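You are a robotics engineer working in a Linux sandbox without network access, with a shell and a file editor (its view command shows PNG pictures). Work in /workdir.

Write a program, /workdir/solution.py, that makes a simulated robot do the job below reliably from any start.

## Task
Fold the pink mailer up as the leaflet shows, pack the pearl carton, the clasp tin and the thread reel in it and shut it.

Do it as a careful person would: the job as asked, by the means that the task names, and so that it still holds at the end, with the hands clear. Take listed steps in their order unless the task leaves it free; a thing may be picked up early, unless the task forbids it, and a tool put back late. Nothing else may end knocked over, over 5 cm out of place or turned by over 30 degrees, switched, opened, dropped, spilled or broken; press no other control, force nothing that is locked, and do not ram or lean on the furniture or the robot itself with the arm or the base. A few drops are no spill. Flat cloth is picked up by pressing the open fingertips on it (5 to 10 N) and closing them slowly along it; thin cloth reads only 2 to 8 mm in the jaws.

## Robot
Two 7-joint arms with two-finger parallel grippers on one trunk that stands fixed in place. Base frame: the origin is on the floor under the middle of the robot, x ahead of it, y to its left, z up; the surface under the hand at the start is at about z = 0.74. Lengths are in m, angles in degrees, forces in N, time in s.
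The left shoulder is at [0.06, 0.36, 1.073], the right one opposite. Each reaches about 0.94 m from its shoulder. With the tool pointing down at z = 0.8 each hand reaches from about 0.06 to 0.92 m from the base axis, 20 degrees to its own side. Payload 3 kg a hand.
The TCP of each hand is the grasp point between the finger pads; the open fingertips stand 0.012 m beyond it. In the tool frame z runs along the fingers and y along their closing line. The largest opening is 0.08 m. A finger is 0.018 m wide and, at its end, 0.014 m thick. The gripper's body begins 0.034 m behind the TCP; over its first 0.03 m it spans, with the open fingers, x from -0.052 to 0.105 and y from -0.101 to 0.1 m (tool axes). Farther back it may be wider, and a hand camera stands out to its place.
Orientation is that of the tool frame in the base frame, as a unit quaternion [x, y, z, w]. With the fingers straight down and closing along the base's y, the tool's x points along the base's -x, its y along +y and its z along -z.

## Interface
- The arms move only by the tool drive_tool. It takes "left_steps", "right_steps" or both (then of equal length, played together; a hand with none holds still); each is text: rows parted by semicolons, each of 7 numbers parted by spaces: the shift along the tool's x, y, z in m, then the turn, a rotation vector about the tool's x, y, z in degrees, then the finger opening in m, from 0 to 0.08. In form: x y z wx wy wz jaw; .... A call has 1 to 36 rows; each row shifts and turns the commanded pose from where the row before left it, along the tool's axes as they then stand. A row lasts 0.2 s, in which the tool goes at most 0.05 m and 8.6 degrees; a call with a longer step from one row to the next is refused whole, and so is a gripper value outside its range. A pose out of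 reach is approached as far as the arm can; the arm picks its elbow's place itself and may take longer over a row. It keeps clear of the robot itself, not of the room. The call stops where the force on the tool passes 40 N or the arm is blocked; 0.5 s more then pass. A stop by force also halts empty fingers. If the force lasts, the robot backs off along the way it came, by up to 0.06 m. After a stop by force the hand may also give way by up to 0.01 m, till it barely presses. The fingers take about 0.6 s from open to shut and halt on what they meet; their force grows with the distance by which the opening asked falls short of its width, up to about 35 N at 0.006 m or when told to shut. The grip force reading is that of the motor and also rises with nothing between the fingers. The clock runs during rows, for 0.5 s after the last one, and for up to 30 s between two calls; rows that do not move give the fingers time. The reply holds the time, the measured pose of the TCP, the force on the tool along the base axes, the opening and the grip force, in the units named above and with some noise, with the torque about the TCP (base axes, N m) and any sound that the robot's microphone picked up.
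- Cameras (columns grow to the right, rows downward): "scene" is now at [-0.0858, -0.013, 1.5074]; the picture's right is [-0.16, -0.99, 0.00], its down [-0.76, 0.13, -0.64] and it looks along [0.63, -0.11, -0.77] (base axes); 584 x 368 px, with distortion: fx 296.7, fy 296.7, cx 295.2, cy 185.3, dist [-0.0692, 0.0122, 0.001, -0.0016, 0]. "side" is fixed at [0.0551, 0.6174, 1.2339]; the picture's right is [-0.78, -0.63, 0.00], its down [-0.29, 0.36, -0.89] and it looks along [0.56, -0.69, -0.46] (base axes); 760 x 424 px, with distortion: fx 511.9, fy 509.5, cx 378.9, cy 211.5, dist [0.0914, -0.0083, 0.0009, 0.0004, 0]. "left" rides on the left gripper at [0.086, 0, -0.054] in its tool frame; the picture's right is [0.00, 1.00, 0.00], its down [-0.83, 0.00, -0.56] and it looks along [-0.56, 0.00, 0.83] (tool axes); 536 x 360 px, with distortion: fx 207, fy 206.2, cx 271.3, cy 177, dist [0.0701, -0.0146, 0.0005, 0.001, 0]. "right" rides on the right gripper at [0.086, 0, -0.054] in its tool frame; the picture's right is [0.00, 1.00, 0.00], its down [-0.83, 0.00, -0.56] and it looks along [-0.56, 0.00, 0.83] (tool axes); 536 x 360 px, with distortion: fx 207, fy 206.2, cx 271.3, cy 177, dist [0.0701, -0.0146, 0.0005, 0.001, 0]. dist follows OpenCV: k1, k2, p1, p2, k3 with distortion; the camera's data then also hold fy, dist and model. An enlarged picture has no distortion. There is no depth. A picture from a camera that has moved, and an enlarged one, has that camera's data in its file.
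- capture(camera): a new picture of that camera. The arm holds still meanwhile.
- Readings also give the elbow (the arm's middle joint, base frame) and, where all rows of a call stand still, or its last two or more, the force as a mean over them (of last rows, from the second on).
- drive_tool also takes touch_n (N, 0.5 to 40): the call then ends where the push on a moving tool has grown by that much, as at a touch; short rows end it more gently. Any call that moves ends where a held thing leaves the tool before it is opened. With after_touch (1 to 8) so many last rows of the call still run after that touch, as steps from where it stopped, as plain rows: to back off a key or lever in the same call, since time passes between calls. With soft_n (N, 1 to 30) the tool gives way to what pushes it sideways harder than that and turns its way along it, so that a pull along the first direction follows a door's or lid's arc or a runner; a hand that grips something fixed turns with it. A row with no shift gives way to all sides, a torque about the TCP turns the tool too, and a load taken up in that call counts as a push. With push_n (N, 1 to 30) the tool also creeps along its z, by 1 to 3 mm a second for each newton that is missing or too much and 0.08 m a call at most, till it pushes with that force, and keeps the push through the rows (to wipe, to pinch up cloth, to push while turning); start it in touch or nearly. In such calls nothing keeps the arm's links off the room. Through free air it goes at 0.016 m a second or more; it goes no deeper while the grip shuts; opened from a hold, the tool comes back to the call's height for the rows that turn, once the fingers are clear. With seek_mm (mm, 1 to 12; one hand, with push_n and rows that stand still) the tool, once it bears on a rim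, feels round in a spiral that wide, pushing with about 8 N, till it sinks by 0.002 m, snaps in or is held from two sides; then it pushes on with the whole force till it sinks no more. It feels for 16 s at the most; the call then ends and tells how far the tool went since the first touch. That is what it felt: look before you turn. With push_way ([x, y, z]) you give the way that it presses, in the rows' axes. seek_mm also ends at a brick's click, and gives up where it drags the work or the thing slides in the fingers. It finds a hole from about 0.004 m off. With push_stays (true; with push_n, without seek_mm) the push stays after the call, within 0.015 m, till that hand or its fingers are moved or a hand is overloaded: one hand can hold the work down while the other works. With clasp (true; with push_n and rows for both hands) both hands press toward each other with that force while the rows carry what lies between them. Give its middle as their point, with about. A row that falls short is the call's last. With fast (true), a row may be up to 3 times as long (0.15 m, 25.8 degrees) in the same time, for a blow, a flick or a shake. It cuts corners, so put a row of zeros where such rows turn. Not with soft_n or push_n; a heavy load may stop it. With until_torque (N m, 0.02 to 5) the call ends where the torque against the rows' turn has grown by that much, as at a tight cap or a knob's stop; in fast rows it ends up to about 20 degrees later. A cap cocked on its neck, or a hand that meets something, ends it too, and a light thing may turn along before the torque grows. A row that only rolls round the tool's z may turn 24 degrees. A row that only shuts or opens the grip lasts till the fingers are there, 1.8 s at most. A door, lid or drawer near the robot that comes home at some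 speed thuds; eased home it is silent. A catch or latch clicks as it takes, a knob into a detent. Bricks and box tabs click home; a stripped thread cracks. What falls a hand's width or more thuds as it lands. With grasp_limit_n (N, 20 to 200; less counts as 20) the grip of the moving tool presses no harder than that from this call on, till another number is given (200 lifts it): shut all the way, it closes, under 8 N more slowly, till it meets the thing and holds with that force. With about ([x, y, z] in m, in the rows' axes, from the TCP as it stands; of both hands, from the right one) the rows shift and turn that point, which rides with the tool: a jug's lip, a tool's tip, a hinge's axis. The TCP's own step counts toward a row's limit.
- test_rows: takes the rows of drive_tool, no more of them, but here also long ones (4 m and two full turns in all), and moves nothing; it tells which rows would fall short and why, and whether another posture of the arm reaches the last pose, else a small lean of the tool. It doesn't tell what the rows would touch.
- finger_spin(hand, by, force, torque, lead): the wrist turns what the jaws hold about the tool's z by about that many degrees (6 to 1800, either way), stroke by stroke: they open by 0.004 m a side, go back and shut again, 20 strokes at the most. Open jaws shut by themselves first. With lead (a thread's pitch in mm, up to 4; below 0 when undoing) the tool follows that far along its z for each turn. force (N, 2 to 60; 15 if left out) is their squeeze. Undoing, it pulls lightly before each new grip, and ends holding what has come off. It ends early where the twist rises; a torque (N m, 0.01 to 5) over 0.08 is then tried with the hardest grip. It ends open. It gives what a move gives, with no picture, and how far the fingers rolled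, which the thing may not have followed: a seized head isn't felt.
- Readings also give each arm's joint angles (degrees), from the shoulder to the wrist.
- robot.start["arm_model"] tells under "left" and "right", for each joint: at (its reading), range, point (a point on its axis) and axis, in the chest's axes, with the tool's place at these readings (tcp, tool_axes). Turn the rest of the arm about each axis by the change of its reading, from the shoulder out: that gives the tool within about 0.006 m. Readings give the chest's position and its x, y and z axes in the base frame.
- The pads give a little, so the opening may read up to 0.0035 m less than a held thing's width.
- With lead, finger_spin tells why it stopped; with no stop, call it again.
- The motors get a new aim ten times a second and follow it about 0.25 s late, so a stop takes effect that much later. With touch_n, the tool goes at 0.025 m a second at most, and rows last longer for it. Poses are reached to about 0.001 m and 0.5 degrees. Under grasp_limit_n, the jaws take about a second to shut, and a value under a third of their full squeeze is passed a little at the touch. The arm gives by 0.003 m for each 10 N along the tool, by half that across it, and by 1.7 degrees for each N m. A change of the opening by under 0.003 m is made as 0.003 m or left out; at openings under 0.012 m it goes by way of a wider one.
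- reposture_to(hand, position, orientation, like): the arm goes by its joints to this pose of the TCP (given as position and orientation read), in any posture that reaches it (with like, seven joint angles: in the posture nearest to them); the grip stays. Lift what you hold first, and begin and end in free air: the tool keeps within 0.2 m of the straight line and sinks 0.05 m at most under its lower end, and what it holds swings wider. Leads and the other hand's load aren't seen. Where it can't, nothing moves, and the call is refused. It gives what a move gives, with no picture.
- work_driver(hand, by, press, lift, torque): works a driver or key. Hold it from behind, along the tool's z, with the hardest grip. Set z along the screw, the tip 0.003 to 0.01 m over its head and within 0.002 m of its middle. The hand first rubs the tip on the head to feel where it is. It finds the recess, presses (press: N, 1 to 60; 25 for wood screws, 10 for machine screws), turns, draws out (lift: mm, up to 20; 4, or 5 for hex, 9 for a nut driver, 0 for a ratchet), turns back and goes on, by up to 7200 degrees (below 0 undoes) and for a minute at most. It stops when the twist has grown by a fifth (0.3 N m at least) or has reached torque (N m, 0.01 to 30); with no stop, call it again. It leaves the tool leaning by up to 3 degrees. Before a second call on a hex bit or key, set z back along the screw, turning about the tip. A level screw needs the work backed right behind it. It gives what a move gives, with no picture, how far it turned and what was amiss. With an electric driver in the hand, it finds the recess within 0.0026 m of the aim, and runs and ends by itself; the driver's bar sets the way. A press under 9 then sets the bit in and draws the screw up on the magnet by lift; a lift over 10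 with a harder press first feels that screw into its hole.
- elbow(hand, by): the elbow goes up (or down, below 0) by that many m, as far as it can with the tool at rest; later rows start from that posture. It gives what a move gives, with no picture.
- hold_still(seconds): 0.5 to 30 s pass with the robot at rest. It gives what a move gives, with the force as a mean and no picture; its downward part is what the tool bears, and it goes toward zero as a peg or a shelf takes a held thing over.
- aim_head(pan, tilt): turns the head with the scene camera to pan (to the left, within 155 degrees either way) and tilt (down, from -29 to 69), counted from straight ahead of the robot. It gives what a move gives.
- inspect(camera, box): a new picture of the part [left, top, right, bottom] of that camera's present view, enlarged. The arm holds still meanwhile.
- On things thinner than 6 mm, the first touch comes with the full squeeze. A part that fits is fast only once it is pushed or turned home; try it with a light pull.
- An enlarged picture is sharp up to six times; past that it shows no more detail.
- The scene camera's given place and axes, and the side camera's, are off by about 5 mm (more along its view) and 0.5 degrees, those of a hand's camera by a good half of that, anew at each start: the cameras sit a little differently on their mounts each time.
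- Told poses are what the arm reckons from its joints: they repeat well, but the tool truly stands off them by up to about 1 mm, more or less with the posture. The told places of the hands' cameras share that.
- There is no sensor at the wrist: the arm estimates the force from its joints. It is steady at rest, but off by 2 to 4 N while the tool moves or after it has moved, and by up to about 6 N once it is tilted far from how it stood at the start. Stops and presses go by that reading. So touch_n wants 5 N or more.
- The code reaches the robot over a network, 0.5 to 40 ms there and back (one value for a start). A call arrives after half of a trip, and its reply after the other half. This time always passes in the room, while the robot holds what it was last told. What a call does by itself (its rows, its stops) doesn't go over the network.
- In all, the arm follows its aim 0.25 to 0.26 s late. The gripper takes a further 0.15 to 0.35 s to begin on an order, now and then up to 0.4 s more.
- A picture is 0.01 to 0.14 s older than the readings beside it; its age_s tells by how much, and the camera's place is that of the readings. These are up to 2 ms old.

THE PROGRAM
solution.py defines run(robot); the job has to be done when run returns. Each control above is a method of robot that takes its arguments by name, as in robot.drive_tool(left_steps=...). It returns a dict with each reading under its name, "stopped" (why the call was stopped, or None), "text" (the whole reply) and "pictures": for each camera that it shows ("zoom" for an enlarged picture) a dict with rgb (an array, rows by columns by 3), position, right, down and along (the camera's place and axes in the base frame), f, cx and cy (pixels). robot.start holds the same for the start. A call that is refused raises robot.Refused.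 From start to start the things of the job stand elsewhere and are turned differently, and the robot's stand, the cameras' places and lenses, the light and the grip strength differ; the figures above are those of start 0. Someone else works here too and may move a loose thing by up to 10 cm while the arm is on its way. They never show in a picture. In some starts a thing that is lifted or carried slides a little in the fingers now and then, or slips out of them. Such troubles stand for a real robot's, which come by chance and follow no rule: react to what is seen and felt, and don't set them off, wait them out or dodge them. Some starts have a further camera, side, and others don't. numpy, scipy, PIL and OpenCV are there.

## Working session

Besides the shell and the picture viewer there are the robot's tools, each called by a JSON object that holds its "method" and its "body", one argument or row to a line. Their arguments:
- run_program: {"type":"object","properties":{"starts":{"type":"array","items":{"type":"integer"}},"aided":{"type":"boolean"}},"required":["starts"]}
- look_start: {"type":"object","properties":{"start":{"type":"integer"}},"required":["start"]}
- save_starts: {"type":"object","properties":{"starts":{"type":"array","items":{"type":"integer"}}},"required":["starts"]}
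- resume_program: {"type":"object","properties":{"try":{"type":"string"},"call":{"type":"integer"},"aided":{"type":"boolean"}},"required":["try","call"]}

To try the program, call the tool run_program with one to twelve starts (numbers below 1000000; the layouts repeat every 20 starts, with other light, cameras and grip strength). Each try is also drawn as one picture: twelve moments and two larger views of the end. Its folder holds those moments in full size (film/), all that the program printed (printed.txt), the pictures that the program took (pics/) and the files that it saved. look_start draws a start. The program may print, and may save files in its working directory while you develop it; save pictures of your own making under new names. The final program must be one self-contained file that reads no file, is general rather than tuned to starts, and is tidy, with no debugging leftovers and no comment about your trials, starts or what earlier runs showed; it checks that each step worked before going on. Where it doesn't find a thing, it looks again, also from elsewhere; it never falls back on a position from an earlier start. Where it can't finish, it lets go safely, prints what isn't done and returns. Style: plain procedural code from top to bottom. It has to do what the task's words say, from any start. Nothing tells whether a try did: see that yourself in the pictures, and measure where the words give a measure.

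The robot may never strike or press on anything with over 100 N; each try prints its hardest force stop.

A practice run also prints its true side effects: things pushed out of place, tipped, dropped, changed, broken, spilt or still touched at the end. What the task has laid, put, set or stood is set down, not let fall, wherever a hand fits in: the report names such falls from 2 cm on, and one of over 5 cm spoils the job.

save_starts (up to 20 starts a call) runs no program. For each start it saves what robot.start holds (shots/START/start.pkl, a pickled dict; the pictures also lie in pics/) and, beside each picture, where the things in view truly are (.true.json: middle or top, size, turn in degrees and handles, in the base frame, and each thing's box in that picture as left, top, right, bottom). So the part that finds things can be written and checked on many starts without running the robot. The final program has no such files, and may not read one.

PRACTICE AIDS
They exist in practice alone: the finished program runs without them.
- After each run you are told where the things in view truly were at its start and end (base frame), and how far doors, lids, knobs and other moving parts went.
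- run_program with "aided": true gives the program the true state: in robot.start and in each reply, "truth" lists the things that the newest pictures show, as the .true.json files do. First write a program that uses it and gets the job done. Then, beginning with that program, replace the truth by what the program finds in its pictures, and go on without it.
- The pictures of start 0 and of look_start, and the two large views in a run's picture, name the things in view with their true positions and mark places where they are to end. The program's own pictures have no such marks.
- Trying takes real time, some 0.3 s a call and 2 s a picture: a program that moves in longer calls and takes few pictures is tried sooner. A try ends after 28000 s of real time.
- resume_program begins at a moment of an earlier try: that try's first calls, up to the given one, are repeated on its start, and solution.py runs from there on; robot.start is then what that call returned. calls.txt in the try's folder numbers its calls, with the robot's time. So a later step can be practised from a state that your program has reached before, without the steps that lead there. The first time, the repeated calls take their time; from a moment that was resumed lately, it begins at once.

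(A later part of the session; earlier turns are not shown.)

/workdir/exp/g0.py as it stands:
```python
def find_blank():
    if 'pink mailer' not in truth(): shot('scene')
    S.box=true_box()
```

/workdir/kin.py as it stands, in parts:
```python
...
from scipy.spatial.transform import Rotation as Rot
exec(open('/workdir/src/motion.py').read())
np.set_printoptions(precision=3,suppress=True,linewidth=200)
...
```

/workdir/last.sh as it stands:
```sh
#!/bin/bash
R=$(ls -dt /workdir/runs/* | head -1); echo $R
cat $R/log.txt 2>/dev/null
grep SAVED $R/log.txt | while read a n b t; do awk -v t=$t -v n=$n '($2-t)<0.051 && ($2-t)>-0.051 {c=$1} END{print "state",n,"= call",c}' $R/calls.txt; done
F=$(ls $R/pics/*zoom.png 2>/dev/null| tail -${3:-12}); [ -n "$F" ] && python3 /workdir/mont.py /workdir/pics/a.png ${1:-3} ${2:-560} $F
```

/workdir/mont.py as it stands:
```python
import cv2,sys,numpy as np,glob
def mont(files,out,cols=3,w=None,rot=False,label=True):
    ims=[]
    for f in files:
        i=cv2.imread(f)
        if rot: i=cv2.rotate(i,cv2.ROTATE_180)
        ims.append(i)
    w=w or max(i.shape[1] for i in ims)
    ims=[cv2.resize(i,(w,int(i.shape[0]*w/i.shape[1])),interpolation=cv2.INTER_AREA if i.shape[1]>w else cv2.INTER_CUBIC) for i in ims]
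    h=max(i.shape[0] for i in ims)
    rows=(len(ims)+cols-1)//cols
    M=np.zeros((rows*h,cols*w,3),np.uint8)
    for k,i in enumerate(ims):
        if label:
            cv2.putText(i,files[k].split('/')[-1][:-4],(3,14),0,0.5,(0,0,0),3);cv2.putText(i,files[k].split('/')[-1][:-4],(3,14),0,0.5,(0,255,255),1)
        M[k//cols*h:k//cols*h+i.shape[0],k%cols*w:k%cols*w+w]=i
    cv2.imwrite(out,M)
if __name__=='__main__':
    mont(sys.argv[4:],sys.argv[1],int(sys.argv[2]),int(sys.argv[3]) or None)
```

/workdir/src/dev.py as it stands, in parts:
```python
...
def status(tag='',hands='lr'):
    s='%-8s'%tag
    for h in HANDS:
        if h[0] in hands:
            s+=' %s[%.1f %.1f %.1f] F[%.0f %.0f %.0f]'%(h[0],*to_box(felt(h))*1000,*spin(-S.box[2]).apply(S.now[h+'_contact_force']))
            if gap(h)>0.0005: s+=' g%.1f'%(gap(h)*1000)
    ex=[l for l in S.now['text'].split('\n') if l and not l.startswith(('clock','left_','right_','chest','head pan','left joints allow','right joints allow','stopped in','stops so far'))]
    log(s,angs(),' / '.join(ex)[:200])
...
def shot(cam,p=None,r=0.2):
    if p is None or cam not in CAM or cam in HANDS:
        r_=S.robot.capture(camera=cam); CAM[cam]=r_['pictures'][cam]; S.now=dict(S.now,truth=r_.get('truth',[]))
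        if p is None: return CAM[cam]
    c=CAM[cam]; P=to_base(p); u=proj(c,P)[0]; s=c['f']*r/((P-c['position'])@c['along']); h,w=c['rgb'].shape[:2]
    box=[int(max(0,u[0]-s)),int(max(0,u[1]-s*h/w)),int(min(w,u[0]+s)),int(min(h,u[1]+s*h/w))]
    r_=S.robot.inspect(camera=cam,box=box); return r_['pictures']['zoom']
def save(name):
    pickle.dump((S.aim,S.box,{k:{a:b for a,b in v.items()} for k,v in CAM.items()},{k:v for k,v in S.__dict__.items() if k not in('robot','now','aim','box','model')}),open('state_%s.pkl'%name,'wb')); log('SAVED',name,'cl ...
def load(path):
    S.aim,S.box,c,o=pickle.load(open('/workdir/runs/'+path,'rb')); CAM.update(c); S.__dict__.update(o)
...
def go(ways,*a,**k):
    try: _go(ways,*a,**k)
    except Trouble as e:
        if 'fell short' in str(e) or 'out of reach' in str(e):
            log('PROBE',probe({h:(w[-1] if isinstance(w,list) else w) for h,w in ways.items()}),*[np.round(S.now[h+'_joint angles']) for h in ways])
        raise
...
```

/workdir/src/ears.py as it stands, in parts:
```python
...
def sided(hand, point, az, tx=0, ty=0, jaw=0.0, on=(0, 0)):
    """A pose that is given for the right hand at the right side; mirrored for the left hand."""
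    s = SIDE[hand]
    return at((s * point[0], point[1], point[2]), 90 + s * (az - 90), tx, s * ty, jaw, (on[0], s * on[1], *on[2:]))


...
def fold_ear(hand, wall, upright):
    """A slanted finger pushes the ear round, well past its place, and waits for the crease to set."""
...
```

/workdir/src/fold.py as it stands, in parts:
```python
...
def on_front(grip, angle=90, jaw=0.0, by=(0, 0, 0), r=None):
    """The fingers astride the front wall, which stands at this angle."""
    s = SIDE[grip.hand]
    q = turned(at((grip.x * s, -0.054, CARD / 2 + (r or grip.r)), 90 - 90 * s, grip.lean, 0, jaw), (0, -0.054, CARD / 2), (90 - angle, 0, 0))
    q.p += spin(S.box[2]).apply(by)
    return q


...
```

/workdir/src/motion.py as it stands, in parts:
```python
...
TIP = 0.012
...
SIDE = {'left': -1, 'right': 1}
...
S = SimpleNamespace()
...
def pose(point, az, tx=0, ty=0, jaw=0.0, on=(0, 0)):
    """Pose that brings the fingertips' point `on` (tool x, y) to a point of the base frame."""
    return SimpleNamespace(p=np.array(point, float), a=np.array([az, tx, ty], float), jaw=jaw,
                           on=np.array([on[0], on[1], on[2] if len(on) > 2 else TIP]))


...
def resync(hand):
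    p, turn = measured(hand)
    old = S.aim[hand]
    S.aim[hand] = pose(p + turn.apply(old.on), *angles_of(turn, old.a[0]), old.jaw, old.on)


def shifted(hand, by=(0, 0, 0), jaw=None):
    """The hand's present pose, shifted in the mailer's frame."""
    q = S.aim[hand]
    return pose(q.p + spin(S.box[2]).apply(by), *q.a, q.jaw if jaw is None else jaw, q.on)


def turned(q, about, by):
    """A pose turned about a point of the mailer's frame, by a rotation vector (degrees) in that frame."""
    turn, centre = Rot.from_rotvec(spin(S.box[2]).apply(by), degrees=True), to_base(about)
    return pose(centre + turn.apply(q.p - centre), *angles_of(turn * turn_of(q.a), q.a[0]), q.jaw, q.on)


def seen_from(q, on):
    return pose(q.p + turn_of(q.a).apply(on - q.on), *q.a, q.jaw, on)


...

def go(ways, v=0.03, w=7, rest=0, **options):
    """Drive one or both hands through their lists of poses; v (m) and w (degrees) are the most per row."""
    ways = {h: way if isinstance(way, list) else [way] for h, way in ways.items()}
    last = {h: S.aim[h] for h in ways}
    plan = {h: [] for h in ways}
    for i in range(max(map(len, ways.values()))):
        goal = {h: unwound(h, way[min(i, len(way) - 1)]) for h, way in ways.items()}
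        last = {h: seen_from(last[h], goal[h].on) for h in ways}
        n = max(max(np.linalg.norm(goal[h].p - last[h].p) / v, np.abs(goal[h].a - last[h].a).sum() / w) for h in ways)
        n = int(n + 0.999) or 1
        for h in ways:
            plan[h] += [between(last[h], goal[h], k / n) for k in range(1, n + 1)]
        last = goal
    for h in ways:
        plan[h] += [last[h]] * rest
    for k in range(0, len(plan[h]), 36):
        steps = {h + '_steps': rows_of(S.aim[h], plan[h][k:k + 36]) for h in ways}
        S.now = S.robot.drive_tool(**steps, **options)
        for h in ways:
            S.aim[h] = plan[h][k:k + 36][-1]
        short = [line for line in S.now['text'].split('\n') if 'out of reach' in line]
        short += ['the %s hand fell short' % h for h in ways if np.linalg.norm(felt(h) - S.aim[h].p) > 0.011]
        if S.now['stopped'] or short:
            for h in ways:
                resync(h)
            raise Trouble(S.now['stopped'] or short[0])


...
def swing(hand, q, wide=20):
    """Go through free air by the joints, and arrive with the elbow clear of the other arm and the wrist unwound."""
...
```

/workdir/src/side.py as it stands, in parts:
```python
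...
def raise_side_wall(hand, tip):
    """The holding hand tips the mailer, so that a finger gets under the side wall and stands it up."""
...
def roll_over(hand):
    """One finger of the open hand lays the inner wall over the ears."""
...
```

```bash
cd /workdir && for r in 061 062; do echo == $r; cut -c1-170 runs/${r}_start0/log.txt | tail -24; done; sed -n '/^def job/,$p' runs/062_start0/solution.py
```

```text
== 061
swing right [-14.  20.  51. 152. -11.  -8. -27.] err [-0.2  0.3  0.3]
most     BW=82 FW=91 LBE=72 M(0 0 2 y0 t0) RFE=136 
rest     BW=82 FW=91 LBE=72 M(0 0 2 y0 t0) RFE=80 
swing right [-13.  34.  41. 136. -23.  -9. -44.] err [-0.5 -0.2  0.6]
most     BW=82 FW=91 LBE=72 M(0 0 2 y0 t0) RBE=130 RFE=84 RLW=-7 
rest     BW=82 FW=91 LBE=72 M(0 0 2 y0 t0) RFE=84 
SAVED ears clock 292.6
swing right [-26.  24.  57. 144.   0.  12. -64.] err [ 0.5 -0.2  0.1]
under    l[-74.6 -31.0 68.9] F[-3 0 8] g2.9 r[224.5 -20.6 37.9] F[-0 0 -0] BW=81 FW=92 LBE=72 LOW=3 M(0 6 26 y0 t26) RFE=84 
a90      l[-74.4 -51.3 24.1] F[-6 -0 4] g2.9 r[88.4 -29.3 135.0] F[-0 -1 0] FW=91 LBE=72 M(0 1 2 y0 t0) RBE=89 RFE=89 RIW=6 RLW=-7 ROW=87 RWT=7 
p90      l[-74.2 -51.3 23.9] F[-4 -1 4] g2.9 r[39.3 -0.4 69.8] F[2 -1 3] g79.6 FW=91 LBE=72 M(0 1 2 y0 t0) RBE=90 RFE=90 RIW=24 RLW=-7 ROW=90 RWT=65 
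p110     l[-74.1 -51.3 23.9] F[-4 -1 6] g2.9 r[38.6 -0.5 58.2] F[-1 -0 4] g80.0 FW=91 LBE=72 M(0 1 2 y0 t0) RBE=90 RFE=90 RIW=43 RLW=-7 ROW=90 RWT=66 
SAVED over clock 319.1
left     r[39.0 -0.4 57.3] F[-1 -0 3] g80.0 BW=82 FW=82 M(1 1 1 y0 t0) RBE=90 RFE=90 RIW=40 RLW=-7 ROW=90 RWT=69 
SAVED alone clock 324.5
j40      r[51.0 -0.9 56.9] F[1 -1 3] g39.7 BW=82 FW=82 M(2 -0 1 y0 t0) RBE=90 RFE=90 RIW=39 RLW=-7 ROW=90 RWT=70 
z50      r[89.7 -0.9 51.9] F[1 -2 3] g39.5 BW=82 FW=82 M(0 0 1 y0 t0) RBE=90 RFE=90 RIW=44 RLW=-7 ROW=90 RWT=73 
z40      r[89.5 -1.3 41.5] F[-2 -0 3] g39.5 BW=82 FW=82 M(-1 0 1 y0 t0) RBE=90 RFE=90 RIW=54 RLW=-7 ROW=90 RWT=76 
z33      r[89.3 -0.5 34.5] F[-1 0 3] g39.7 BW=82 FW=82 M(-1 0 1 y0 t0) RBE=90 RFE=90 RIW=59 RLW=-7 ROW=90 RWT=78 
j31      r[89.6 -0.8 33.6] F[-0 1 1] g30.0 BW=83 FW=83 M(0 0 1 y0 t0) RBE=90 RFE=90 RIW=69 RLW=-7 ROW=90 RWT=78 
j22      r[90.0 -0.6 33.7] F[-0 0 0] g20.7 BW=83 FW=83 M(-1 0 2 y0 t0) RBE=90 RFE=90 RIW=81 RLW=-7 ROW=90 RWT=80 
j13      r[89.7 -0.5 34.1] F[-1 0 1] g14.6 BW=82 FW=82 M(1 1 1 y0 t0) RBE=90 RFE=90 RIW=95 RLW=-7 ROW=90 RWT=76 
j6       r[89.6 -0.9 34.6] F[-1 -0 3] g9.1 BW=82 FW=82 M(2 -0 2 y0 t0) RBE=90 RFE=90 RIW=112 RLW=-7 ROW=90 RWT=67 
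SAVED sq clock 338.3
== 062
loose    r[84.9 -0.7 34.0] F[-1 -0 0] g11.0 BW=82 FW=81 M(1 1 2 y0 t0) RBE=90 RFE=90 RIW=110 RLW=-7 ROW=90 RWT=67 
z24      r[85.3 -0.6 25.3] F[-0 1 3] g12.0 BW=81 FW=81 M(1 1 1 y0 t0) RBE=90 RFE=90 RIW=108 RLW=-7 ROW=90 RWT=68 
z21      r[85.3 -0.4 22.3] F[-1 1 2] g12.0 BW=81 FW=81 M(1 1 1 y0 t0) RBE=90 RFE=90 RIW=109 RLW=-7 ROW=90 RWT=68 
z18      r[84.8 -0.2 22.0] F[1 -0 7] g12.2 BW=82 FW=81 M(1 1 1 y0 t0) RBE=90 RFE=90 RIW=108 RLW=-7 ROW=90 RWT=68 
z15      r[84.2 0.0 21.5] F[1 0 12] g12.2 BW=82 FW=81 M(1 1 1 y0 t0) RBE=90 RFE=90 RIW=107 RLW=-7 ROW=90 RWT=69 
z12      r[84.2 0.2 21.4] F[3 -2 19] g12.3 BW=82 FW=82 M(1 1 1 y0 t0) RBE=90 RFE=90 RIW=107 RLW=-7 ROW=90 RWT=70 
PROBE every row is in reach [ 43.  42.   5. 104.  -6.  33.  52.]
TROUBLE the right hand fell short ['job:626', 'go:324']
abort    l[-223.7 -82.6 102.1] F[-3 1 -1] g39.7 r[84.0 0.2 21.4] F[5 -3 23] g12.3 BW=82 FW=82 M(1 1 1 y0 t0) RBE=90 RFE=90 RIW=106 RLW=-7 ROW=90 RWT=70 
J [67, -19, -88, 159, -22, 30, -89] [43, 42, 5, 104, -6, 33, 52]
def job():
    load('061_start0/state_sq.pkl'); h='right'
    c=lambda z,j,y=0: sided(h,(0.085,y,z),-90,0,0,j)
    go({h:c(0.033,0.013)},rest=4); status('loose','r')
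    for z in (0.024,0.021,0.018,0.015,0.012,0.010):
        go({h:c(z,0.013)},v=0.002,rest=3); status('z%d'%(z*1000),'r')
    go({h:c(0.010,0.013)},rest=25); status('wait','r')
    go({h:c(0.010,0.0)},rest=5); status('sq','r')
    go({h:c(0.010,0.02)},rest=5); status('open','r')
    go({h:c(0.03,0.02)},v=0.004,rest=5); status('up','r')
```

```bash
cd /workdir && cat > exp/g4.py <<'E'
def ast(hand,z,jaw,y=0.005,ty=0,az=-90,tx=0):
    return sided(hand,(0.09,y,z),az,tx,ty,jaw,(0,-jaw/2))
def gg(ways,**k):
    try: go(ways,**k)
    except Trouble as e:
        if 'left the tool' not in str(e): raise
        status('LEFT'); go({h:(w[-1] if isinstance(w,list) else w) for h,w in ways.items()},**k)
def job():
    load('066_start0/state_over.pkl'); h='right'; g=S.grip; hand='left'
    over = lambda y, z, jaw: on_front(g, 94.5, jaw, (0, y, z))
    go({hand:over(0,0,0.008)},rest=6); status('loose')
    go({hand:over(0,0,0.008)},rest=6,push_n=9,push_stays=True); status('push')
    q=seen_from(S.aim[h],np.array([0,0.04*SIDE[h],TIP]))
    go({h:[pose(q.p,*q.a,j,(0,j/2*SIDE[h])) for j in np.linspace(0.076,0.04,10)]},rest=3); status('j40')
    for z in (0.05,0.033):
        gg({h:ast(h,z,0.04)},v=0.004); status('z%d'%(z*1000))
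    gg({h:[ast(h,0.033,j) for j in (0.036,0.032,0.028)]},rest=3); status('j28')
    gg({h:[ast(h,0.033,j) for j in (0.024,0.02)]},rest=3); status('j20'); save('j20')
    mid=lambda z,j: sided(h,(0.0845,0.005,z),-90,0,0,j)
    gg({h:mid(0.033,0.02)},v=0.003,rest=2); status('mid')
    for j in (0.016,0.012,0.009):
        go({h:mid(0.033,j)},rest=4); status('j%d'%(j*1000))
    save('sq')
    go({h:mid(0.033,0.013)},rest=4); status('j13')
    for z in (0.022,0.019,0.016):
        gg({h:mid(z,0.013)},v=0.003,rest=2); status('z%d'%(z*1000))
    go({h:mid(0.016,0.03)},rest=4); status('open')
    gg({h:mid(0.09,0.03)},v=0.01,rest=4); status('up')
    shot('scene',(0.05,0,0.05),0.15)
E
./mk.sh src/place.py src/fold.py src/ears.py src/side.py exp/g0.py exp/g4.py
```

```text
(no output)
```

{"method": "resume_program", "body": {
  "try": "066_start0",
  "call": 135,
  "aided": true
}}

```text
start 0: the program ran to its end; ended at 362 s after 16 calls; force stops 0; side effects: mailer front is still touched; mailer right side is still touched; mailer right inner is still touched; mailer left back ear is still touched; picture: runs/067_start0/film.png
truly, at the start (base frame, m): pink mailer middle [0.509, 0.07, 0.741], turned -86.0 degrees; pearl carton middle [0.628, -0.228, 0.759], turned -80.0 degrees; pink mailer inside top [0.513, 0.07, 0.743], turned -86.0 degrees; clasp tin middle [0.549, -0.242, 0.758], turned -84.0 degrees; thread reel middle [0.469, -0.242, 0.758], turned -84.0 degrees; beige project board middle [0.549, -0.237, 0.745], turned -84.0 degrees; pink mailer right inner wall middle [0.522, -0.119, 0.741], turned to 0.0 degrees (shut 90.0, open 0.0); pink mailer back wall middle [0.595, 0.075, 0.741], turned to -0.0 degrees (shut 90.0, open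 0.0); pink mailer left back ear middle [0.586, 0.184, 0.741], turned to 0.0 degrees (shut 90.0, open 0.0); pink mailer right wall top middle [0.52, -0.085, 0.741], turned to 0.0 degrees (shut 90.0, open 0.0); pink mailer left lid wing middle [0.672, 0.181, 0.741], turned to 0.0 degrees (shut 90.0, open 0.0); pink mailer left outer wall middle [0.501, 0.189, 0.741], turned to -0.0 degrees (shut 90.0, open 0.0); pink mailer lid middle [0.678, 0.081, 0.741], turned to -0.0 degrees (shut 90.0, open 0.0); teal t-shirt middle [0.706, -0.462, 0.776], its own corners (two of the hem, then the upper outer ends) [[0.71, -0.541, 0.745], [0.702, -0.469, 0.745], [0.804, -0.412, 0.745], [0.629, -0.516, 0.745]], the middle of its top edge [0.729, -0.378, 0.749], 20% lying open; pink mailer left wall top middle [0.499, 0.224, 0.741], turned to 0.0 degrees (shut 90.0, open 0.0); pink mailer right front ear middle [0.433, -0.045, 0.741], turned to -0.0 degrees (shut 90.0, open 0.0)
truly, at the end (base frame, m): pink mailer middle [0.494, 0.198, 0.741], turned -89.0 degrees; pearl carton middle [0.628, -0.228, 0.759], turned -80.0 degrees; pink mailer inside top [0.498, 0.198, 0.743], turned -89.0 degrees; clasp tin middle [0.549, -0.242, 0.758], turned -84.0 degrees; thread reel middle [0.469, -0.242, 0.758], turned -84.0 degrees; pink mailer right inner wall middle [0.494, 0.124, 0.775], turned to 85.0 degrees (shut 90.0, open 0.0); pink mailer right outer wall middle [0.494, 0.11, 0.773], turned to 90.4 degrees (shut 90.0, open 0.0); pink mailer right wall top middle [0.494, 0.114, 0.805], turned to 81.0 degrees (shut 90.0, open 0.0); pink mailer left front ear middle [0.436, 0.306, 0.771], turned to 0.0 degrees (shut 90.0, open 0.0); pink mailer right back ear middle [0.526, 0.113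, 0.773], turned to 90.0 degrees (shut 90.0, open 0.0); pink mailer right front ear middle [0.461, 0.113, 0.774], turned to 90.0 degrees (shut 90.0, open 0.0); pink mailer front wall middle [0.437, 0.197, 0.773], turned to 84.7 degrees (shut 90.0, open 0.0); pink mailer left outer wall middle [0.492, 0.318, 0.742], turned to 0.8 degrees (shut 90.0, open 0.0); pink mailer left back ear middle [0.527, 0.294, 0.773], turned to 63.2 degrees (shut 90.0, open 0.0); pink mailer back wall middle [0.549, 0.198, 0.773], turned to 87.2 degrees (shut 90.0, open 0.0); pink mailer left wall top middle [0.492, 0.353, 0.742], turned to 0.0 degrees (shut 90.0, open 0.0)
truly, parts that move: pink mailer right inner wall turns from 90 (shut) to 0 (open) degrees: 0 at the start, 0 to 85 on the way, 85 at the end; pink mailer back wall turns from 90 (shut) to 0 (open) degrees: -0 at the start, -0 to 92.6 on the way, 87.2 at the end; pink mailer left back ear turns from 90 (shut) to 0 (open) degrees: 0 at the start, 0 to 76.2 on the way, 63.2 at the end; pink mailer right wall top turns from 90 (shut) to 0 (open) degrees: 0 at the start, 0 to 97.8 on the way, 81 at the end; pink mailer left lid wing turns from 90 (shut) to 0 (open) degrees: 0 at the start, -0.9 to 0.6 on the way, -0.9 at the end; pink mailer left outer wall turns from 90 (shut) to 0 (open) degrees: -0 at the start, -0 to 2.7 on the way, 0.8 at the end; pink mailer lid turns from 90 (shut) to 0 (open) degrees: -0 at the start, -0.8 to -0 on the way, -0.8 at the end; pink mailer left wall top turns from 90 (shut) to 0 (open) degrees: 0 at the start, 0 to 0 on the way, 0 at the end
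```

```bash
cd /workdir; ./last.sh 2 760
```

```text
/workdir/runs/067_start0
loose    l[-72.6 -51.6 23.5] F[-4 -0 -1] g7.8 r[38.8 -0.4 57.6] F[-1 1 2] g80.0 FW=91 LBE=70 M(0 0 1 y0 t0) RIW=39 RWT=70 
push     l[-72.3 -51.7 24.6] F[-5 -3 9] g7.8 r[38.8 -0.7 57.7] F[-1 0 2] g80.0 FW=89 LBE=70 M(0 0 1 y0 t0) RIW=37 RWT=72 
j40      l[-72.2 -51.7 24.6] F[-5 -3 8] g7.8 r[51.6 -0.9 57.3] F[-1 -1 2] g40.1 BW=85 FW=89 LBE=70 M(0 0 1 y0 t0) RIW=33 ROW=88 RWT=77 
z50      l[-72.2 -51.7 24.6] F[-5 -3 9] g7.8 r[89.9 3.9 51.1] F[-0 -3 2] g40.1 BW=85 FW=88 LBE=70 M(0 1 2 y1 t0) RIW=33 RWT=83 
z33      l[-72.2 -51.8 24.6] F[-5 -3 8] g7.8 r[90.0 3.7 34.8] F[-1 -2 2] g40.1 BW=85 FW=88 LBE=70 M(0 1 1 y1 t0) RIW=39 RWT=95 
j28      l[-72.2 -51.9 24.5] F[-4 -4 8] g7.8 r[88.9 4.0 34.0] F[-3 -1 1] g28.1 BW=86 FW=86 LBE=70 M(-2 2 2 y0 t0) RIW=51 RWT=98 
j20      l[-72.2 -51.6 24.3] F[-3 -4 9] g7.8 r[89.5 4.0 33.8] F[-4 -0 0] g19.8 BW=86 FW=86 LBE=70 M(-1 3 2 y0 t0) RIW=64 RWT=98 
SAVED j20 clock 351.8
mid      l[-71.8 -51.2 24.2] F[-2 -3 8] g7.8 r[82.5 4.3 34.3] F[-6 -0 0] g19.6 BW=86 FW=86 LBE=65 M(2 3 2 y0 t0) RIW=64 RWT=97 
j16      l[-71.8 -51.3 24.2] F[-2 -3 8] g7.8 r[83.0 4.5 35.1] F[-4 -0 1] g18.6 BW=86 FW=86 LBE=64 M(2 3 2 y0 t0) RIW=68 RWT=95 
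j12      l[-72.1 -51.1 23.7] F[-2 -3 10] g7.8 r[82.8 5.2 35.9] F[-2 -1 3] g17.5 BW=86 FW=85 LBE=64 M(3 3 2 y1 t1) RIW=75 RWT=89 
j9       l[-72.1 -51.1 23.7] F[-2 -3 10] g7.8 r[82.9 5.2 35.8] F[-2 -1 3] g17.3 BW=87 FW=85 LBE=64 M(2 3 2 y1 t1) RIW=77 RWT=87 
SAVED sq clock 358.2
j13      l[-72.2 -50.8 23.7] F[-2 -2 9] g7.8 r[83.3 5.9 36.9] F[2 -2 1] g16.3 BW=87 FW=85 LBE=64 M(2 4 3 y1 t1) RIW=81 RWT=85 
PROBE every row is in reach [ 43.  41.   5. 105.  -5.  34.  51.]
TROUBLE the right hand fell short ['job:648', 'gg:626', 'go:324']
abort    l[-71.9 -51.2 23.8] F[-2 -0 9] g7.8 r[83.2 5.2 34.5] F[6 -7 23] g16.3 BW=87 FW=85 LBE=63 M(2 4 1 y1 t0) RIW=85 RWT=81 
J [138, -25, -139, 154, -33, 12, -61] [43, 41, 5, 105, -5, 34, 51]
state j20 = call 142
state sq = call 146
```

```bash
cd /workdir && cat > exp/g4.py <<'E'
def ast(hand,z,jaw,y=0.003,ty=0,az=-90,tx=0):
    return sided(hand,(0.09,y,z),az,tx,ty,jaw,(0,-jaw/2))
def gg(ways,**k):
    try: go(ways,**k)
    except Trouble as e:
        if 'left the tool' not in str(e): raise
        status('LEFT'); resync('left'); go({'left':S.held,**{h:(w[-1] if isinstance(w,list) else w) for h,w in ways.items()}},**k)
def job():
    load('066_start0/state_over.pkl'); h='right'; g=S.grip; hand='left'; S.held=S.aim['left']
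    over = lambda y, z, jaw: on_front(g, 94.5, jaw, (0, y, z))
    q=seen_from(S.aim[h],np.array([0,0.04*SIDE[h],TIP]))
    go({h:[pose(q.p,*q.a,j,(0,j/2*SIDE[h])) for j in np.linspace(0.076,0.04,10)]},rest=3)
    gg({h:[ast(h,z,0.04) for z in (0.05,0.028)]},v=0.004); status('z28')
    gg({h:[ast(h,0.028,j) for j in (0.036,0.032,0.028,0.024,0.02)]}); status('j20')
    gg({h:[ast(h,0.03,0.017),ast(h,0.031,0.014)]}); status('j14')
    mid=lambda z,j: sided(h,(0.0845,0.003,z),-90,0,0,j)
    gg({h:mid(0.031,0.0095)},rest=4); status('j9'); save('j9')
    S.held=over(0.0003,0,0.008); go({hand:S.held},rest=4); status('loose'); save('loose')
    for z in (0.024,0.021,0.018,0.015):
        gg({h:mid(z,0.0095)},v=0.002,rest=2); status('z%d'%(z*1000))
    save('down')
    go({h:mid(0.0151,0.03)},rest=4); status('open')
    gg({h:mid(0.09,0.03)},v=0.01,rest=4); status('up')
    shot('scene',(0.05,0,0.05),0.15)
E
./mk.sh src/place.py src/fold.py src/ears.py src/side.py exp/g0.py exp/g4.py
```

```text
(no output)
```

{"method": "resume_program", "body": {
  "try": "066_start0",
  "call": 135,
  "aided": true
}}

```text
start 0: the program ran to its end; ended at 364 s after 14 calls; force stops 0; side effects: mailer front is still touched; mailer left back ear is still touched; picture: runs/068_start0/film.png
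truly, at the start (base frame, m): pink mailer middle [0.509, 0.07, 0.741], turned -86.0 degrees; pearl carton middle [0.628, -0.228, 0.759], turned -80.0 degrees; pink mailer inside top [0.513, 0.07, 0.743], turned -86.0 degrees; clasp tin middle [0.549, -0.242, 0.758], turned -84.0 degrees; thread reel middle [0.469, -0.242, 0.758], turned -84.0 degrees; beige project board middle [0.549, -0.237, 0.745], turned -84.0 degrees; pink mailer right inner wall middle [0.522, -0.119, 0.741], turned to 0.0 degrees (shut 90.0, open 0.0); pink mailer back wall middle [0.595, 0.075, 0.741], turned to -0.0 degrees (shut 90.0, open 0.0); pink mailer left back ear middle [0.586, 0.184, 0.741], turned to 0.0 degrees (shut 90.0, open 0.0); pink mailer right wall top middle [0.52, -0.085, 0.741], turned to 0.0 degrees (shut 90.0, open 0.0); pink mailer left lid wing middle [0.672, 0.181, 0.741], turned to 0.0 degrees (shut 90.0, open 0.0); pink mailer left outer wall middle [0.501, 0.189, 0.741], turned to -0.0 degrees (shut 90.0, open 0.0); pink mailer lid middle [0.678, 0.081, 0.741], turned to -0.0 degrees (shut 90.0, open 0.0); teal t-shirt middle [0.706, -0.462, 0.776], its own corners (two of the hem, then the upper outer ends) [[0.71, -0.541, 0.745], [0.702, -0.469, 0.745], [0.804, -0.412, 0.745], [0.629, -0.516, 0.745]], the middle of its top edge [0.729, -0.378, 0.749], 20% lying open; pink mailer left wall top middle [0.499, 0.224, 0.741], turned to 0.0 degrees (shut 90.0, open 0.0); pink mailer right front ear middle [0.433, -0.045, 0.741], turned to -0.0 degrees (shut 90.0, open 0.0)
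truly, at the end (base frame, m): pink mailer middle [0.494, 0.2, 0.742], turned -89.0 degrees; pearl carton middle [0.628, -0.228, 0.759], turned -80.0 degrees; pink mailer inside top [0.498, 0.2, 0.743], turned -89.0 degrees; clasp tin middle [0.549, -0.242, 0.758], turned -84.0 degrees; thread reel middle [0.469, -0.242, 0.758], turned -84.0 degrees; pink mailer left front ear middle [0.438, 0.308, 0.772], turned to 0.0 degrees (shut 90.0, open 0.0); pink mailer right wall top middle [0.495, 0.115, 0.806], turned to 80.1 degrees (shut 90.0, open 0.0); pink mailer right inner wall middle [0.495, 0.118, 0.775], turned to 99.1 degrees (shut 90.0, open 0.0); pink mailer right outer wall middle [0.495, 0.111, 0.774], turned to 89.6 degrees (shut 90.0, open 0.0); pink mailer right lid wing middle [0.559, 0.101, 0.857], turned to -6.9 degrees (shut 90.0, open 0.0); pink mailer right front ear middle [0.463, 0.114, 0.773], turned to 89.5 degrees (shut 90.0, open 0.0); pink mailer front wall middle [0.439, 0.199, 0.773], turned to 87.7 degrees (shut 90.0, open 0.0); pink mailer right back ear middle [0.526, 0.115, 0.773], turned to 89.5 degrees (shut 90.0, open 0.0); pink mailer left outer wall middle [0.493, 0.32, 0.742], turned to 0.6 degrees (shut 90.0, open 0.0); pink mailer left back ear middle [0.527, 0.296, 0.773], turned to 62.9 degrees (shut 90.0, open 0.0); pink mailer left wall top middle [0.492, 0.355, 0.742], turned to 0.0 degrees (shut 90.0, open 0.0)
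truly, parts that move: pink mailer right inner wall turns from 90 (shut) to 0 (open) degrees: 0 at the start, 0 to 111.7 on the way, 99.1 at the end; pink mailer back wall turns from 90 (shut) to 0 (open) degrees: -0 at the start, -0 to 89.1 on the way, 86.8 at the end; pink mailer left back ear turns from 90 (shut) to 0 (open) degrees: 0 at the start, 0 to 76.1 on the way, 62.9 at the end; pink mailer right wall top turns from 90 (shut) to 0 (open) degrees: 0 at the start, 0 to 80.9 on the way, 80.1 at the end; pink mailer left lid wing turns from 90 (shut) to 0 (open) degrees: 0 at the start, 0 to 0 on the way, 0 at the end; pink mailer left outer wall turns from 90 (shut) to 0 (open) degrees: -0 at the start, -0 to 0.8 on the way, 0.6 at the end; pink mailer lid turns from 90 (shut) to 0 (open) degrees: -0 at the start, -0 to -0 on the way, -0 at the end; pink mailer left wall top turns from 90 (shut) to 0 (open) degrees: 0 at the start, 0 to 0 on the way, 0 at the end
```

```bash
cd /workdir; ./last.sh 2 760
```

```text
/workdir/runs/068_start0
z28      l[-72.8 -51.8 23.0] F[-8 0 6] g2.9 r[89.8 2.4 28.7] F[-1 -0 3] g40.7 BW=89 FW=91 LBE=76 M(-1 1 2 y1 t0) RIW=66 ROW=89 RWT=76 
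j20      l[-72.6 -51.6 23.2] F[-4 1 8] g2.9 r[89.6 2.1 29.0] F[-2 -1 0] g20.3 BW=89 FW=91 LBE=76 M(-1 1 2 y1 t0) RIW=91 RWT=73 
j14      l[-72.5 -51.5 23.1] F[-7 -1 7] g2.9 r[89.7 1.8 31.2] F[-2 -1 -3] g13.7 BW=89 FW=91 LBE=76 M(0 1 3 y1 t1) RIW=101 RWT=72 
LEFT     l[-72.4 -51.2 23.8] F[-1 -0 -0] g2.9 r[83.6 2.3 31.5] F[-3 -2 -1] g12.5 BW=85 FW=91 LBE=70 M(0 1 3 y1 t1) RIW=107 RWT=68 
j9       l[-73.1 -51.1 24.3] F[-2 -4 12] g2.9 r[84.3 2.1 30.8] F[-3 -3 0] g9.7 BW=85 FW=91 LBE=70 M(-1 0 2 y0 t1) RIW=111 RWT=69 
SAVED j9 clock 350.1
loose    l[-74.0 -51.5 24.0] F[-2 -4 12] g7.8 r[85.1 3.1 30.7] F[-2 -1 0] g9.7 FW=91 LBE=66 M(0 1 2 y0 t0) RIW=111 RWT=68 
SAVED loose clock 353.2
z24      l[-73.9 -51.6 24.0] F[-2 -4 12] g7.8 r[85.2 3.1 24.4] F[-1 -1 3] g9.3 BW=84 FW=91 LBE=65 M(0 1 1 y0 t0) RIW=112 RWT=68 
z21      l[-73.9 -51.6 24.0] F[-2 -4 12] g7.8 r[85.3 2.8 21.8] F[-1 -1 3] g9.3 BW=84 FW=91 LBE=65 M(0 1 1 y0 t0) RIW=111 RWT=69 
z18      l[-73.9 -51.8 24.0] F[-2 -4 12] g7.8 r[85.2 2.8 21.2] F[1 -3 8] g9.9 BW=84 FW=86 LBE=65 M(0 1 1 y0 t0) RIW=106 RWT=74 
z15      l[-74.1 -51.9 23.9] F[-2 -5 12] g7.8 r[84.8 3.1 20.6] F[3 -5 13] g10.3 BW=85 FW=88 LBE=65 M(0 1 1 y0 t0) RIW=99 RWT=80 heard: click, click
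SAVED down clock 358.9
open     l[-74.4 -51.9 23.5] F[-4 -5 10] g7.8 r[83.9 3.6 20.3] F[2 -3 12] g29.6 BW=87 FW=88 LBE=64 M(0 2 1 y0 t0) RIW=99 RWT=81 
up       l[-74.5 -51.5 23.5] F[-3 -5 10] g7.8 r[84.8 2.6 89.5] F[-1 -1 -0] g29.6 FW=88 LBE=63 M(0 4 2 y1 t0) RIW=99 RWT=80 
state j9 = call 141
state loose = call 142
state down = call 146
```

```bash
cd /workdir && python3 - <<'E'
import re
s=open('src/motion.py').read()
s=s.replace("def go(ways, v=0.03, w=7, rest=0, **options):","def go(ways, v=0.03, w=7, rest=0, slack=0.011, **options):").replace("S.aim[h].p) > 0.011]","S.aim[h].p) > slack]")
open('src/motion.py','w').write(s)
E
cat > exp/g5.py <<'E'
def ast(hand,z,jaw,y=0.003,ty=0,az=-90,tx=0):
    return sided(hand,(0.09,y,z),az,tx,ty,jaw,(0,-jaw/2))
def hold_front(hand):
    grip=SimpleNamespace(hand=hand,x=0.055,r=0.04,lean=20)
    swing(hand,on_front(grip,87,0.05,r=0.12))
    go({hand:on_front(grip,87,0.04,r=0.09)},v=0.01)
    go({hand:on_front(grip,87,0.04)},v=0.012)
    go({hand:on_front(grip,87)},rest=5); status('hold',hand[0])
    return grip
def job():
    load('068_start0/state_down.pkl'); h='right'; g=S.grip
    mid=lambda z,j: sided(h,(0.0845,0.003,z),-90,0,0,j)
    for z in (0.012,0.009):
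        go({h:mid(z,0.0095)},v=0.002,rest=3,slack=0.02); status('z%d'%(z*1000))
    go({'left':on_front(g,94.5,0.04,(0,0.0003,0))},rest=3,slack=0.02); go({'left':[shifted('left',(0,-0.003,0.06)),shifted('left',(-0.15,-0.03,0.08))]},v=0.015); status('left','r')
    go({h:mid(0.02,0.0095)},v=0.004); go({h:mid(0.0201,0.03)},rest=4); go({h:mid(0.1,0.03)},v=0.01); status('up'); 
    shot('scene',(0.05,0,0.05),0.15); status('shot')
    find_blank(); save('one')
    S.grip=g=hold_front('right'); h='left'
    fold_ear(h,'front',88); fold_ear(h,'back',86); save('ears')
    raise_side_wall(h,lambda q,s: turned(q,(0,0.054,0),(-26*s,0,0)))
    roll_over(h); save('over')
    q=seen_from(S.aim[h],np.array([0,0.04*SIDE[h],TIP]))
    go({h:[pose(q.p,*q.a,j,(0,j/2*SIDE[h])) for j in np.linspace(0.076,0.04,10)]},rest=3); status('j40')
    go({h:[ast(h,z,0.04) for z in (0.05,0.028)]},v=0.004); status('z28'); save('z28')
    shot('side',(-0.05,0,0.05),0.15)
E
./mk.sh src/place.py src/fold.py src/ears.py src/side.py exp/g0.py exp/g5.py
```

```text
(no output)
```

{"method": "resume_program", "body": {
  "try": "068_start0",
  "call": 146,
  "aided": true
}}

```text
start 0: the program ran to its end; ended at 369 s after 7 calls; force stops 0; side effects: mailer right side is still touched; mailer right inner is still touched; mailer right roll is still touched; picture: runs/069_start0/film.png
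truly, at the start (base frame, m): pink mailer middle [0.509, 0.07, 0.741], turned -86.0 degrees; pearl carton middle [0.628, -0.228, 0.759], turned -80.0 degrees; pink mailer inside top [0.513, 0.07, 0.743], turned -86.0 degrees; clasp tin middle [0.549, -0.242, 0.758], turned -84.0 degrees; thread reel middle [0.469, -0.242, 0.758], turned -84.0 degrees; beige project board middle [0.549, -0.237, 0.745], turned -84.0 degrees; pink mailer right inner wall middle [0.522, -0.119, 0.741], turned to 0.0 degrees (shut 90.0, open 0.0); pink mailer back wall middle [0.595, 0.075, 0.741], turned to -0.0 degrees (shut 90.0, open 0.0); pink mailer left back ear middle [0.586, 0.184, 0.741], turned to 0.0 degrees (shut 90.0, open 0.0); pink mailer right wall top middle [0.52, -0.085, 0.741], turned to 0.0 degrees (shut 90.0, open 0.0); pink mailer left lid wing middle [0.672, 0.181, 0.741], turned to 0.0 degrees (shut 90.0, open 0.0); pink mailer left outer wall middle [0.501, 0.189, 0.741], turned to -0.0 degrees (shut 90.0, open 0.0); pink mailer lid middle [0.678, 0.081, 0.741], turned to -0.0 degrees (shut 90.0, open 0.0); teal t-shirt middle [0.706, -0.462, 0.776], its own corners (two of the hem, then the upper outer ends) [[0.71, -0.541, 0.745], [0.702, -0.469, 0.745], [0.804, -0.412, 0.745], [0.629, -0.516, 0.745]], the middle of its top edge [0.729, -0.378, 0.749], 20% lying open; pink mailer left wall top middle [0.499, 0.224, 0.741], turned to 0.0 degrees (shut 90.0, open 0.0); pink mailer right front ear middle [0.433, -0.045, 0.741], turned to -0.0 degrees (shut 90.0, open 0.0)
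truly, at the end (base frame, m): pink mailer middle [0.492, 0.2, 0.742], turned -90.0 degrees; pearl carton middle [0.628, -0.228, 0.759], turned -80.0 degrees; pink mailer inside top [0.496, 0.2, 0.743], turned -90.0 degrees; clasp tin middle [0.549, -0.242, 0.758], turned -84.0 degrees; thread reel middle [0.469, -0.242, 0.758], turned -84.0 degrees; pink mailer right outer wall middle [0.492, 0.112, 0.773], turned to 89.6 degrees (shut 90.0, open 0.0); pink mailer right inner wall middle [0.492, 0.118, 0.774], turned to 92.1 degrees (shut 90.0, open 0.0); pink mailer right back ear middle [0.523, 0.115, 0.773], turned to 89.5 degrees (shut 90.0, open 0.0); pink mailer right wall top middle [0.492, 0.115, 0.805], turned to 88.3 degrees (shut 90.0, open 0.0); pink mailer right front ear middle [0.46, 0.115, 0.773], turned to 89.5 degrees (shut 90.0, open 0.0); pink mailer back wall middle [0.547, 0.2, 0.773], turned to 87.8 degrees (shut 90.0, open 0.0); pink mailer front wall middle [0.436, 0.201, 0.773], turned to 87.7 degrees (shut 90.0, open 0.0); pink mailer lid middle [0.551, 0.2, 0.857], turned to -1.2 degrees (shut 90.0, open 0.0); pink mailer left inner wall middle [0.492, 0.39, 0.742], turned to 0.0 degrees (shut 90.0, open 0.0); pink mailer left front ear middle [0.437, 0.309, 0.772], turned to 0.0 degrees (shut 90.0, open 0.0); pink mailer left wall top middle [0.492, 0.355, 0.742], turned to 0.0 degrees (shut 90.0, open 0.0)
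truly, parts that move: pink mailer right inner wall turns from 90 (shut) to 0 (open) degrees: 0 at the start, 0 to 111.7 on the way, 92.1 at the end; pink mailer back wall turns from 90 (shut) to 0 (open) degrees: -0 at the start, -0 to 89.1 on the way, 87.8 at the end; pink mailer left back ear turns from 90 (shut) to 0 (open) degrees: 0 at the start, 0 to 76.1 on the way, 64.2 at the end; pink mailer right wall top turns from 90 (shut) to 0 (open) degrees: 0 at the start, 0 to 88.3 on the way, 88.3 at the end; pink mailer left lid wing turns from 90 (shut) to 0 (open) degrees: 0 at the start, 0 to 0 on the way, 0 at the end; pink mailer left outer wall turns from 90 (shut) to 0 (open) degrees: -0 at the start, -0 to 0.8 on the way, 0.5 at the end; pink mailer lid turns from 90 (shut) to 0 (open) degrees: -0 at the start, -1.2 to -0 on the way, -1.2 at the end; pink mailer left wall top turns from 90 (shut) to 0 (open) degrees: 0 at the start, 0 to 0 on the way, 0 at the end
```

```bash
cd /workdir; ./last.sh 2 760
```

```text
/workdir/runs/069_start0
z12      l[-74.1 -52.2 23.7] F[-3 -5 11] g7.8 r[84.3 3.3 20.3] F[4 -6 19] g10.3 BW=86 FW=88 LBE=64 M(0 2 1 y0 t0) RIW=99 RWT=80 
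z9       l[-74.1 -52.2 23.7] F[-3 -5 11] g7.8 r[84.3 3.3 20.2] F[5 -8 25] g10.6 BW=86 FW=88 LBE=64 M(0 2 1 y0 t0) RIW=99 RWT=81 
left     r[84.0 3.9 19.4] F[4 -6 24] g10.4 BW=88 FW=88 M(-1 2 2 y0 t0) RIW=92 RWT=88 
TROUBLE stopped in row 3 (right hand): the held thing left the tool; the commanded pose is now the measured one ['job:638', 'go:324']
abort    l[-224.0 -81.9 99.6] F[-2 -1 1] g39.7 r[84.7 2.6 19.8] F[-1 -2 1] g9.7 BW=88 FW=88 M(0 2 2 y0 t0) RIW=92 RWT=88 
J [68, -19, -89, 159, -22, 31, -89] [43, 42, 4, 104, -5, 34, 51]
```

```bash
cd /workdir && python3 - <<'E'
s=open('exp/g5.py').read()
s=s.replace("go({h:mid(0.02,0.0095)},v=0.004); go({h:mid(0.0201,0.03)},rest=4); go({h:mid(0.1,0.03)},v=0.01)","go({h:mid(0.0101,0.03)},rest=4,slack=0.02); go({h:mid(0.1,0.03)},v=0.008)")
open('exp/g5.py','w').write(s)
E
./mk.sh src/place.py src/fold.py src/ears.py src/side.py exp/g0.py exp/g5.py
```

```text
(no output)
```

{"method": "resume_program", "body": {
  "try": "068_start0",
  "call": 146,
  "aided": true
}}

```text
start 0: the program ran to its end; ended at 462 s after 37 calls; force stops 0; side effects: mailer front is still touched; mailer left side is still touched; mailer left inner is still touched; picture: runs/070_start0/film.png
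truly, at the start (base frame, m): pink mailer middle [0.509, 0.07, 0.741], turned -86.0 degrees; pearl carton middle [0.628, -0.228, 0.759], turned -80.0 degrees; pink mailer inside top [0.513, 0.07, 0.743], turned -86.0 degrees; clasp tin middle [0.549, -0.242, 0.758], turned -84.0 degrees; thread reel middle [0.469, -0.242, 0.758], turned -84.0 degrees; beige project board middle [0.549, -0.237, 0.745], turned -84.0 degrees; pink mailer right inner wall middle [0.522, -0.119, 0.741], turned to 0.0 degrees (shut 90.0, open 0.0); pink mailer back wall middle [0.595, 0.075, 0.741], turned to -0.0 degrees (shut 90.0, open 0.0); pink mailer left back ear middle [0.586, 0.184, 0.741], turned to 0.0 degrees (shut 90.0, open 0.0); pink mailer right wall top middle [0.52, -0.085, 0.741], turned to 0.0 degrees (shut 90.0, open 0.0); pink mailer left lid wing middle [0.672, 0.181, 0.741], turned to 0.0 degrees (shut 90.0, open 0.0); pink mailer left outer wall middle [0.501, 0.189, 0.741], turned to -0.0 degrees (shut 90.0, open 0.0); pink mailer lid middle [0.678, 0.081, 0.741], turned to -0.0 degrees (shut 90.0, open 0.0); teal t-shirt middle [0.706, -0.462, 0.776], its own corners (two of the hem, then the upper outer ends) [[0.71, -0.541, 0.745], [0.702, -0.469, 0.745], [0.804, -0.412, 0.745], [0.629, -0.516, 0.745]], the middle of its top edge [0.729, -0.378, 0.749], 20% lying open; pink mailer left wall top middle [0.499, 0.224, 0.741], turned to 0.0 degrees (shut 90.0, open 0.0); pink mailer right front ear middle [0.433, -0.045, 0.741], turned to -0.0 degrees (shut 90.0, open 0.0)
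truly, at the end (base frame, m): pink mailer middle [0.492, 0.199, 0.742], turned -90.0 degrees; pearl carton middle [0.628, -0.228, 0.759], turned -80.0 degrees; pink mailer inside top [0.496, 0.199, 0.743], turned -90.0 degrees; clasp tin middle [0.549, -0.242, 0.758], turned -84.0 degrees; thread reel middle [0.469, -0.242, 0.758], turned -84.0 degrees; pink mailer left inner wall middle [0.492, 0.262, 0.78], turned to 42.6 degrees (shut 90.0, open 0.0); pink mailer left outer wall middle [0.492, 0.288, 0.773], turned to 89.3 degrees (shut 90.0, open 0.0); pink mailer left wall top middle [0.492, 0.285, 0.804], turned to 98.4 degrees (shut 90.0, open 0.0); pink mailer left back ear middle [0.523, 0.284, 0.773], turned to 89.4 degrees (shut 90.0, open 0.0); pink mailer left front ear middle [0.46, 0.284, 0.773], turned to 89.4 degrees (shut 90.0, open 0.0); pink mailer right front ear middle [0.46, 0.114, 0.773], turned to 89.4 degrees (shut 90.0, open 0.0); pink mailer front wall middle [0.436, 0.199, 0.773], turned to 87.3 degrees (shut 90.0, open 0.0); pink mailer right wall top middle [0.492, 0.114, 0.805], turned to 88.4 degrees (shut 90.0, open 0.0); pink mailer right inner wall middle [0.492, 0.118, 0.774], turned to 90.9 degrees (shut 90.0, open 0.0); pink mailer right outer wall middle [0.492, 0.111, 0.773], turned to 89.5 degrees (shut 90.0, open 0.0); pink mailer back wall middle [0.547, 0.199, 0.773], turned to 87.8 degrees (shut 90.0, open 0.0)
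truly, parts that move: pink mailer right inner wall turns from 90 (shut) to 0 (open) degrees: 0 at the start, 0 to 99.1 on the way, 90.9 at the end; pink mailer back wall turns from 90 (shut) to 0 (open) degrees: -0 at the start, -0 to 87.9 on the way, 87.8 at the end; pink mailer left back ear turns from 90 (shut) to 0 (open) degrees: 0 at the start, 0 to 134 on the way, 89.4 at the end; pink mailer right wall top turns from 90 (shut) to 0 (open) degrees: 0 at the start, 0 to 89.5 on the way, 88.4 at the end; pink mailer left lid wing turns from 90 (shut) to 0 (open) degrees: 0 at the start, -0.8 to 0 on the way, -0.8 at the end; pink mailer left outer wall turns from 90 (shut) to 0 (open) degrees: -0 at the start, -0 to 90.4 on the way, 89.3 at the end; pink mailer lid turns from 90 (shut) to 0 (open) degrees: -0 at the start, -1.2 to -0 on the way, -1.1 at the end; pink mailer left wall top turns from 90 (shut) to 0 (open) degrees: 0 at the start, 0 to 98.4 on the way, 98.4 at the end
```

```bash
cd /workdir; ./last.sh 2 760
```

```text
/workdir/runs/070_start0
z12      l[-74.1 -52.2 23.7] F[-3 -5 11] g7.8 r[84.3 3.3 20.3] F[3 -6 19] g10.3 BW=86 FW=88 LBE=64 M(0 2 1 y0 t0) RIW=99 RWT=80 
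z9       l[-74.1 -52.2 23.7] F[-3 -5 11] g7.8 r[84.3 3.3 20.2] F[5 -8 25] g10.6 BW=86 FW=88 LBE=64 M(0 2 1 y0 t0) RIW=99 RWT=81 
left     r[83.7 3.9 19.3] F[4 -6 23] g10.4 BW=88 FW=88 M(-1 2 2 y0 t0) RIW=92 RWT=88 
up       l[-224.1 -81.8 99.2] F[-2 -2 -1] g39.7 r[84.7 2.7 99.6] F[-1 -1 0] g29.5 BW=88 FW=88 M(0 2 1 y0 t0) RIW=91 RWT=88 
shot     l[-224.1 -81.8 99.2] F[-2 -2 -1] g39.7 r[84.7 2.7 99.6] F[-1 -1 0] g29.5 BW=88 FW=88 M(0 2 1 y0 t0) RIW=91 RWT=88 
SAVED one clock 372.4
swing right [ 18.  29.  33. 124. -15.  15. -32.] err [-0.  -0.   0.4]
hold     r[54.5 -56.6 41.1] F[-0 -1 -0] g2.9 BW=88 FW=88 M(0 0 2 y0 t0) RIW=91 RWT=88 
swing left [  55.  -24.  -80.  165.   12.   21. -104.] err [ 0.  -0.1  0.1]
most     BW=88 FW=88 LBE=64 LFE=138 M(0 0 2 y0 t0) RIW=91 RWT=88 
rest     BW=88 FW=88 LFE=82 M(0 0 2 y0 t0) RIW=91 RWT=88 
swing left [ -84.   30.   67.  145.   25.   20. -129.] err [-0.  -0.2  0. ]
most     BW=88 FW=88 LBE=134 LFE=83 M(0 0 2 y0 t1) RIW=91 RWT=88 
rest     BW=88 FW=88 LFE=83 M(0 0 2 y0 t1) RIW=91 RWT=88 
SAVED ears clock 429.4
swing left [ -98.   21.   75.  149.    0.   34. -113.] err [-0.5  0.1 -0.5]
under    l[-223.2 -20.1 37.6] F[-5 -3 -2] r[54.8 -26.8 85.6] F[1 -0 -1] g2.9 BW=88 FW=88 M(0 6 26 y0 t25) RIW=91 RWT=88 
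a90      l[-87.9 -28.8 134.8] F[-4 1 1] r[55.2 -56.4 41.9] F[-0 -0 1] g2.9 FW=88 LIW=6 LOW=86 LWT=7 M(0 0 2 y0 t1) RIW=91 RWT=88 
p90      l[-39.2 -0.5 69.0] F[-4 -3 2] g79.2 r[55.4 -56.5 41.7] F[2 -2 2] g2.9 FW=88 LIW=12 LWT=77 M(1 -0 2 y0 t0) RIW=91 RWT=88 
p110     l[-39.1 -0.7 56.7] F[-2 -1 2] g79.4 r[55.3 -56.5 41.8] F[1 -2 1] g2.9 FW=87 LIW=10 LWT=96 M(1 -0 2 y0 t0) RIW=91 RWT=88 
SAVED over clock 455.8
j40      l[-51.0 -1.2 56.9] F[-2 -0 4] g40.5 r[55.3 -56.6 41.7] F[0 -2 2] g2.9 FW=87 LIW=9 LOW=88 LWT=98 M(-0 -1 2 y0 t0) RIW=91 RWT=88 
z28      l[-90.0 2.8 28.9] F[-4 -2 4] g38.4 r[55.6 -56.6 41.7] F[1 -2 1] g2.9 BW=88 FW=87 LIW=43 LWT=98 M(1 -0 2 y0 t0) RIW=91 RWT=88 
SAVED z28 clock 461.5
state one = call 153
state ears = call 171
state over = call 180
state z28 = call 183
```

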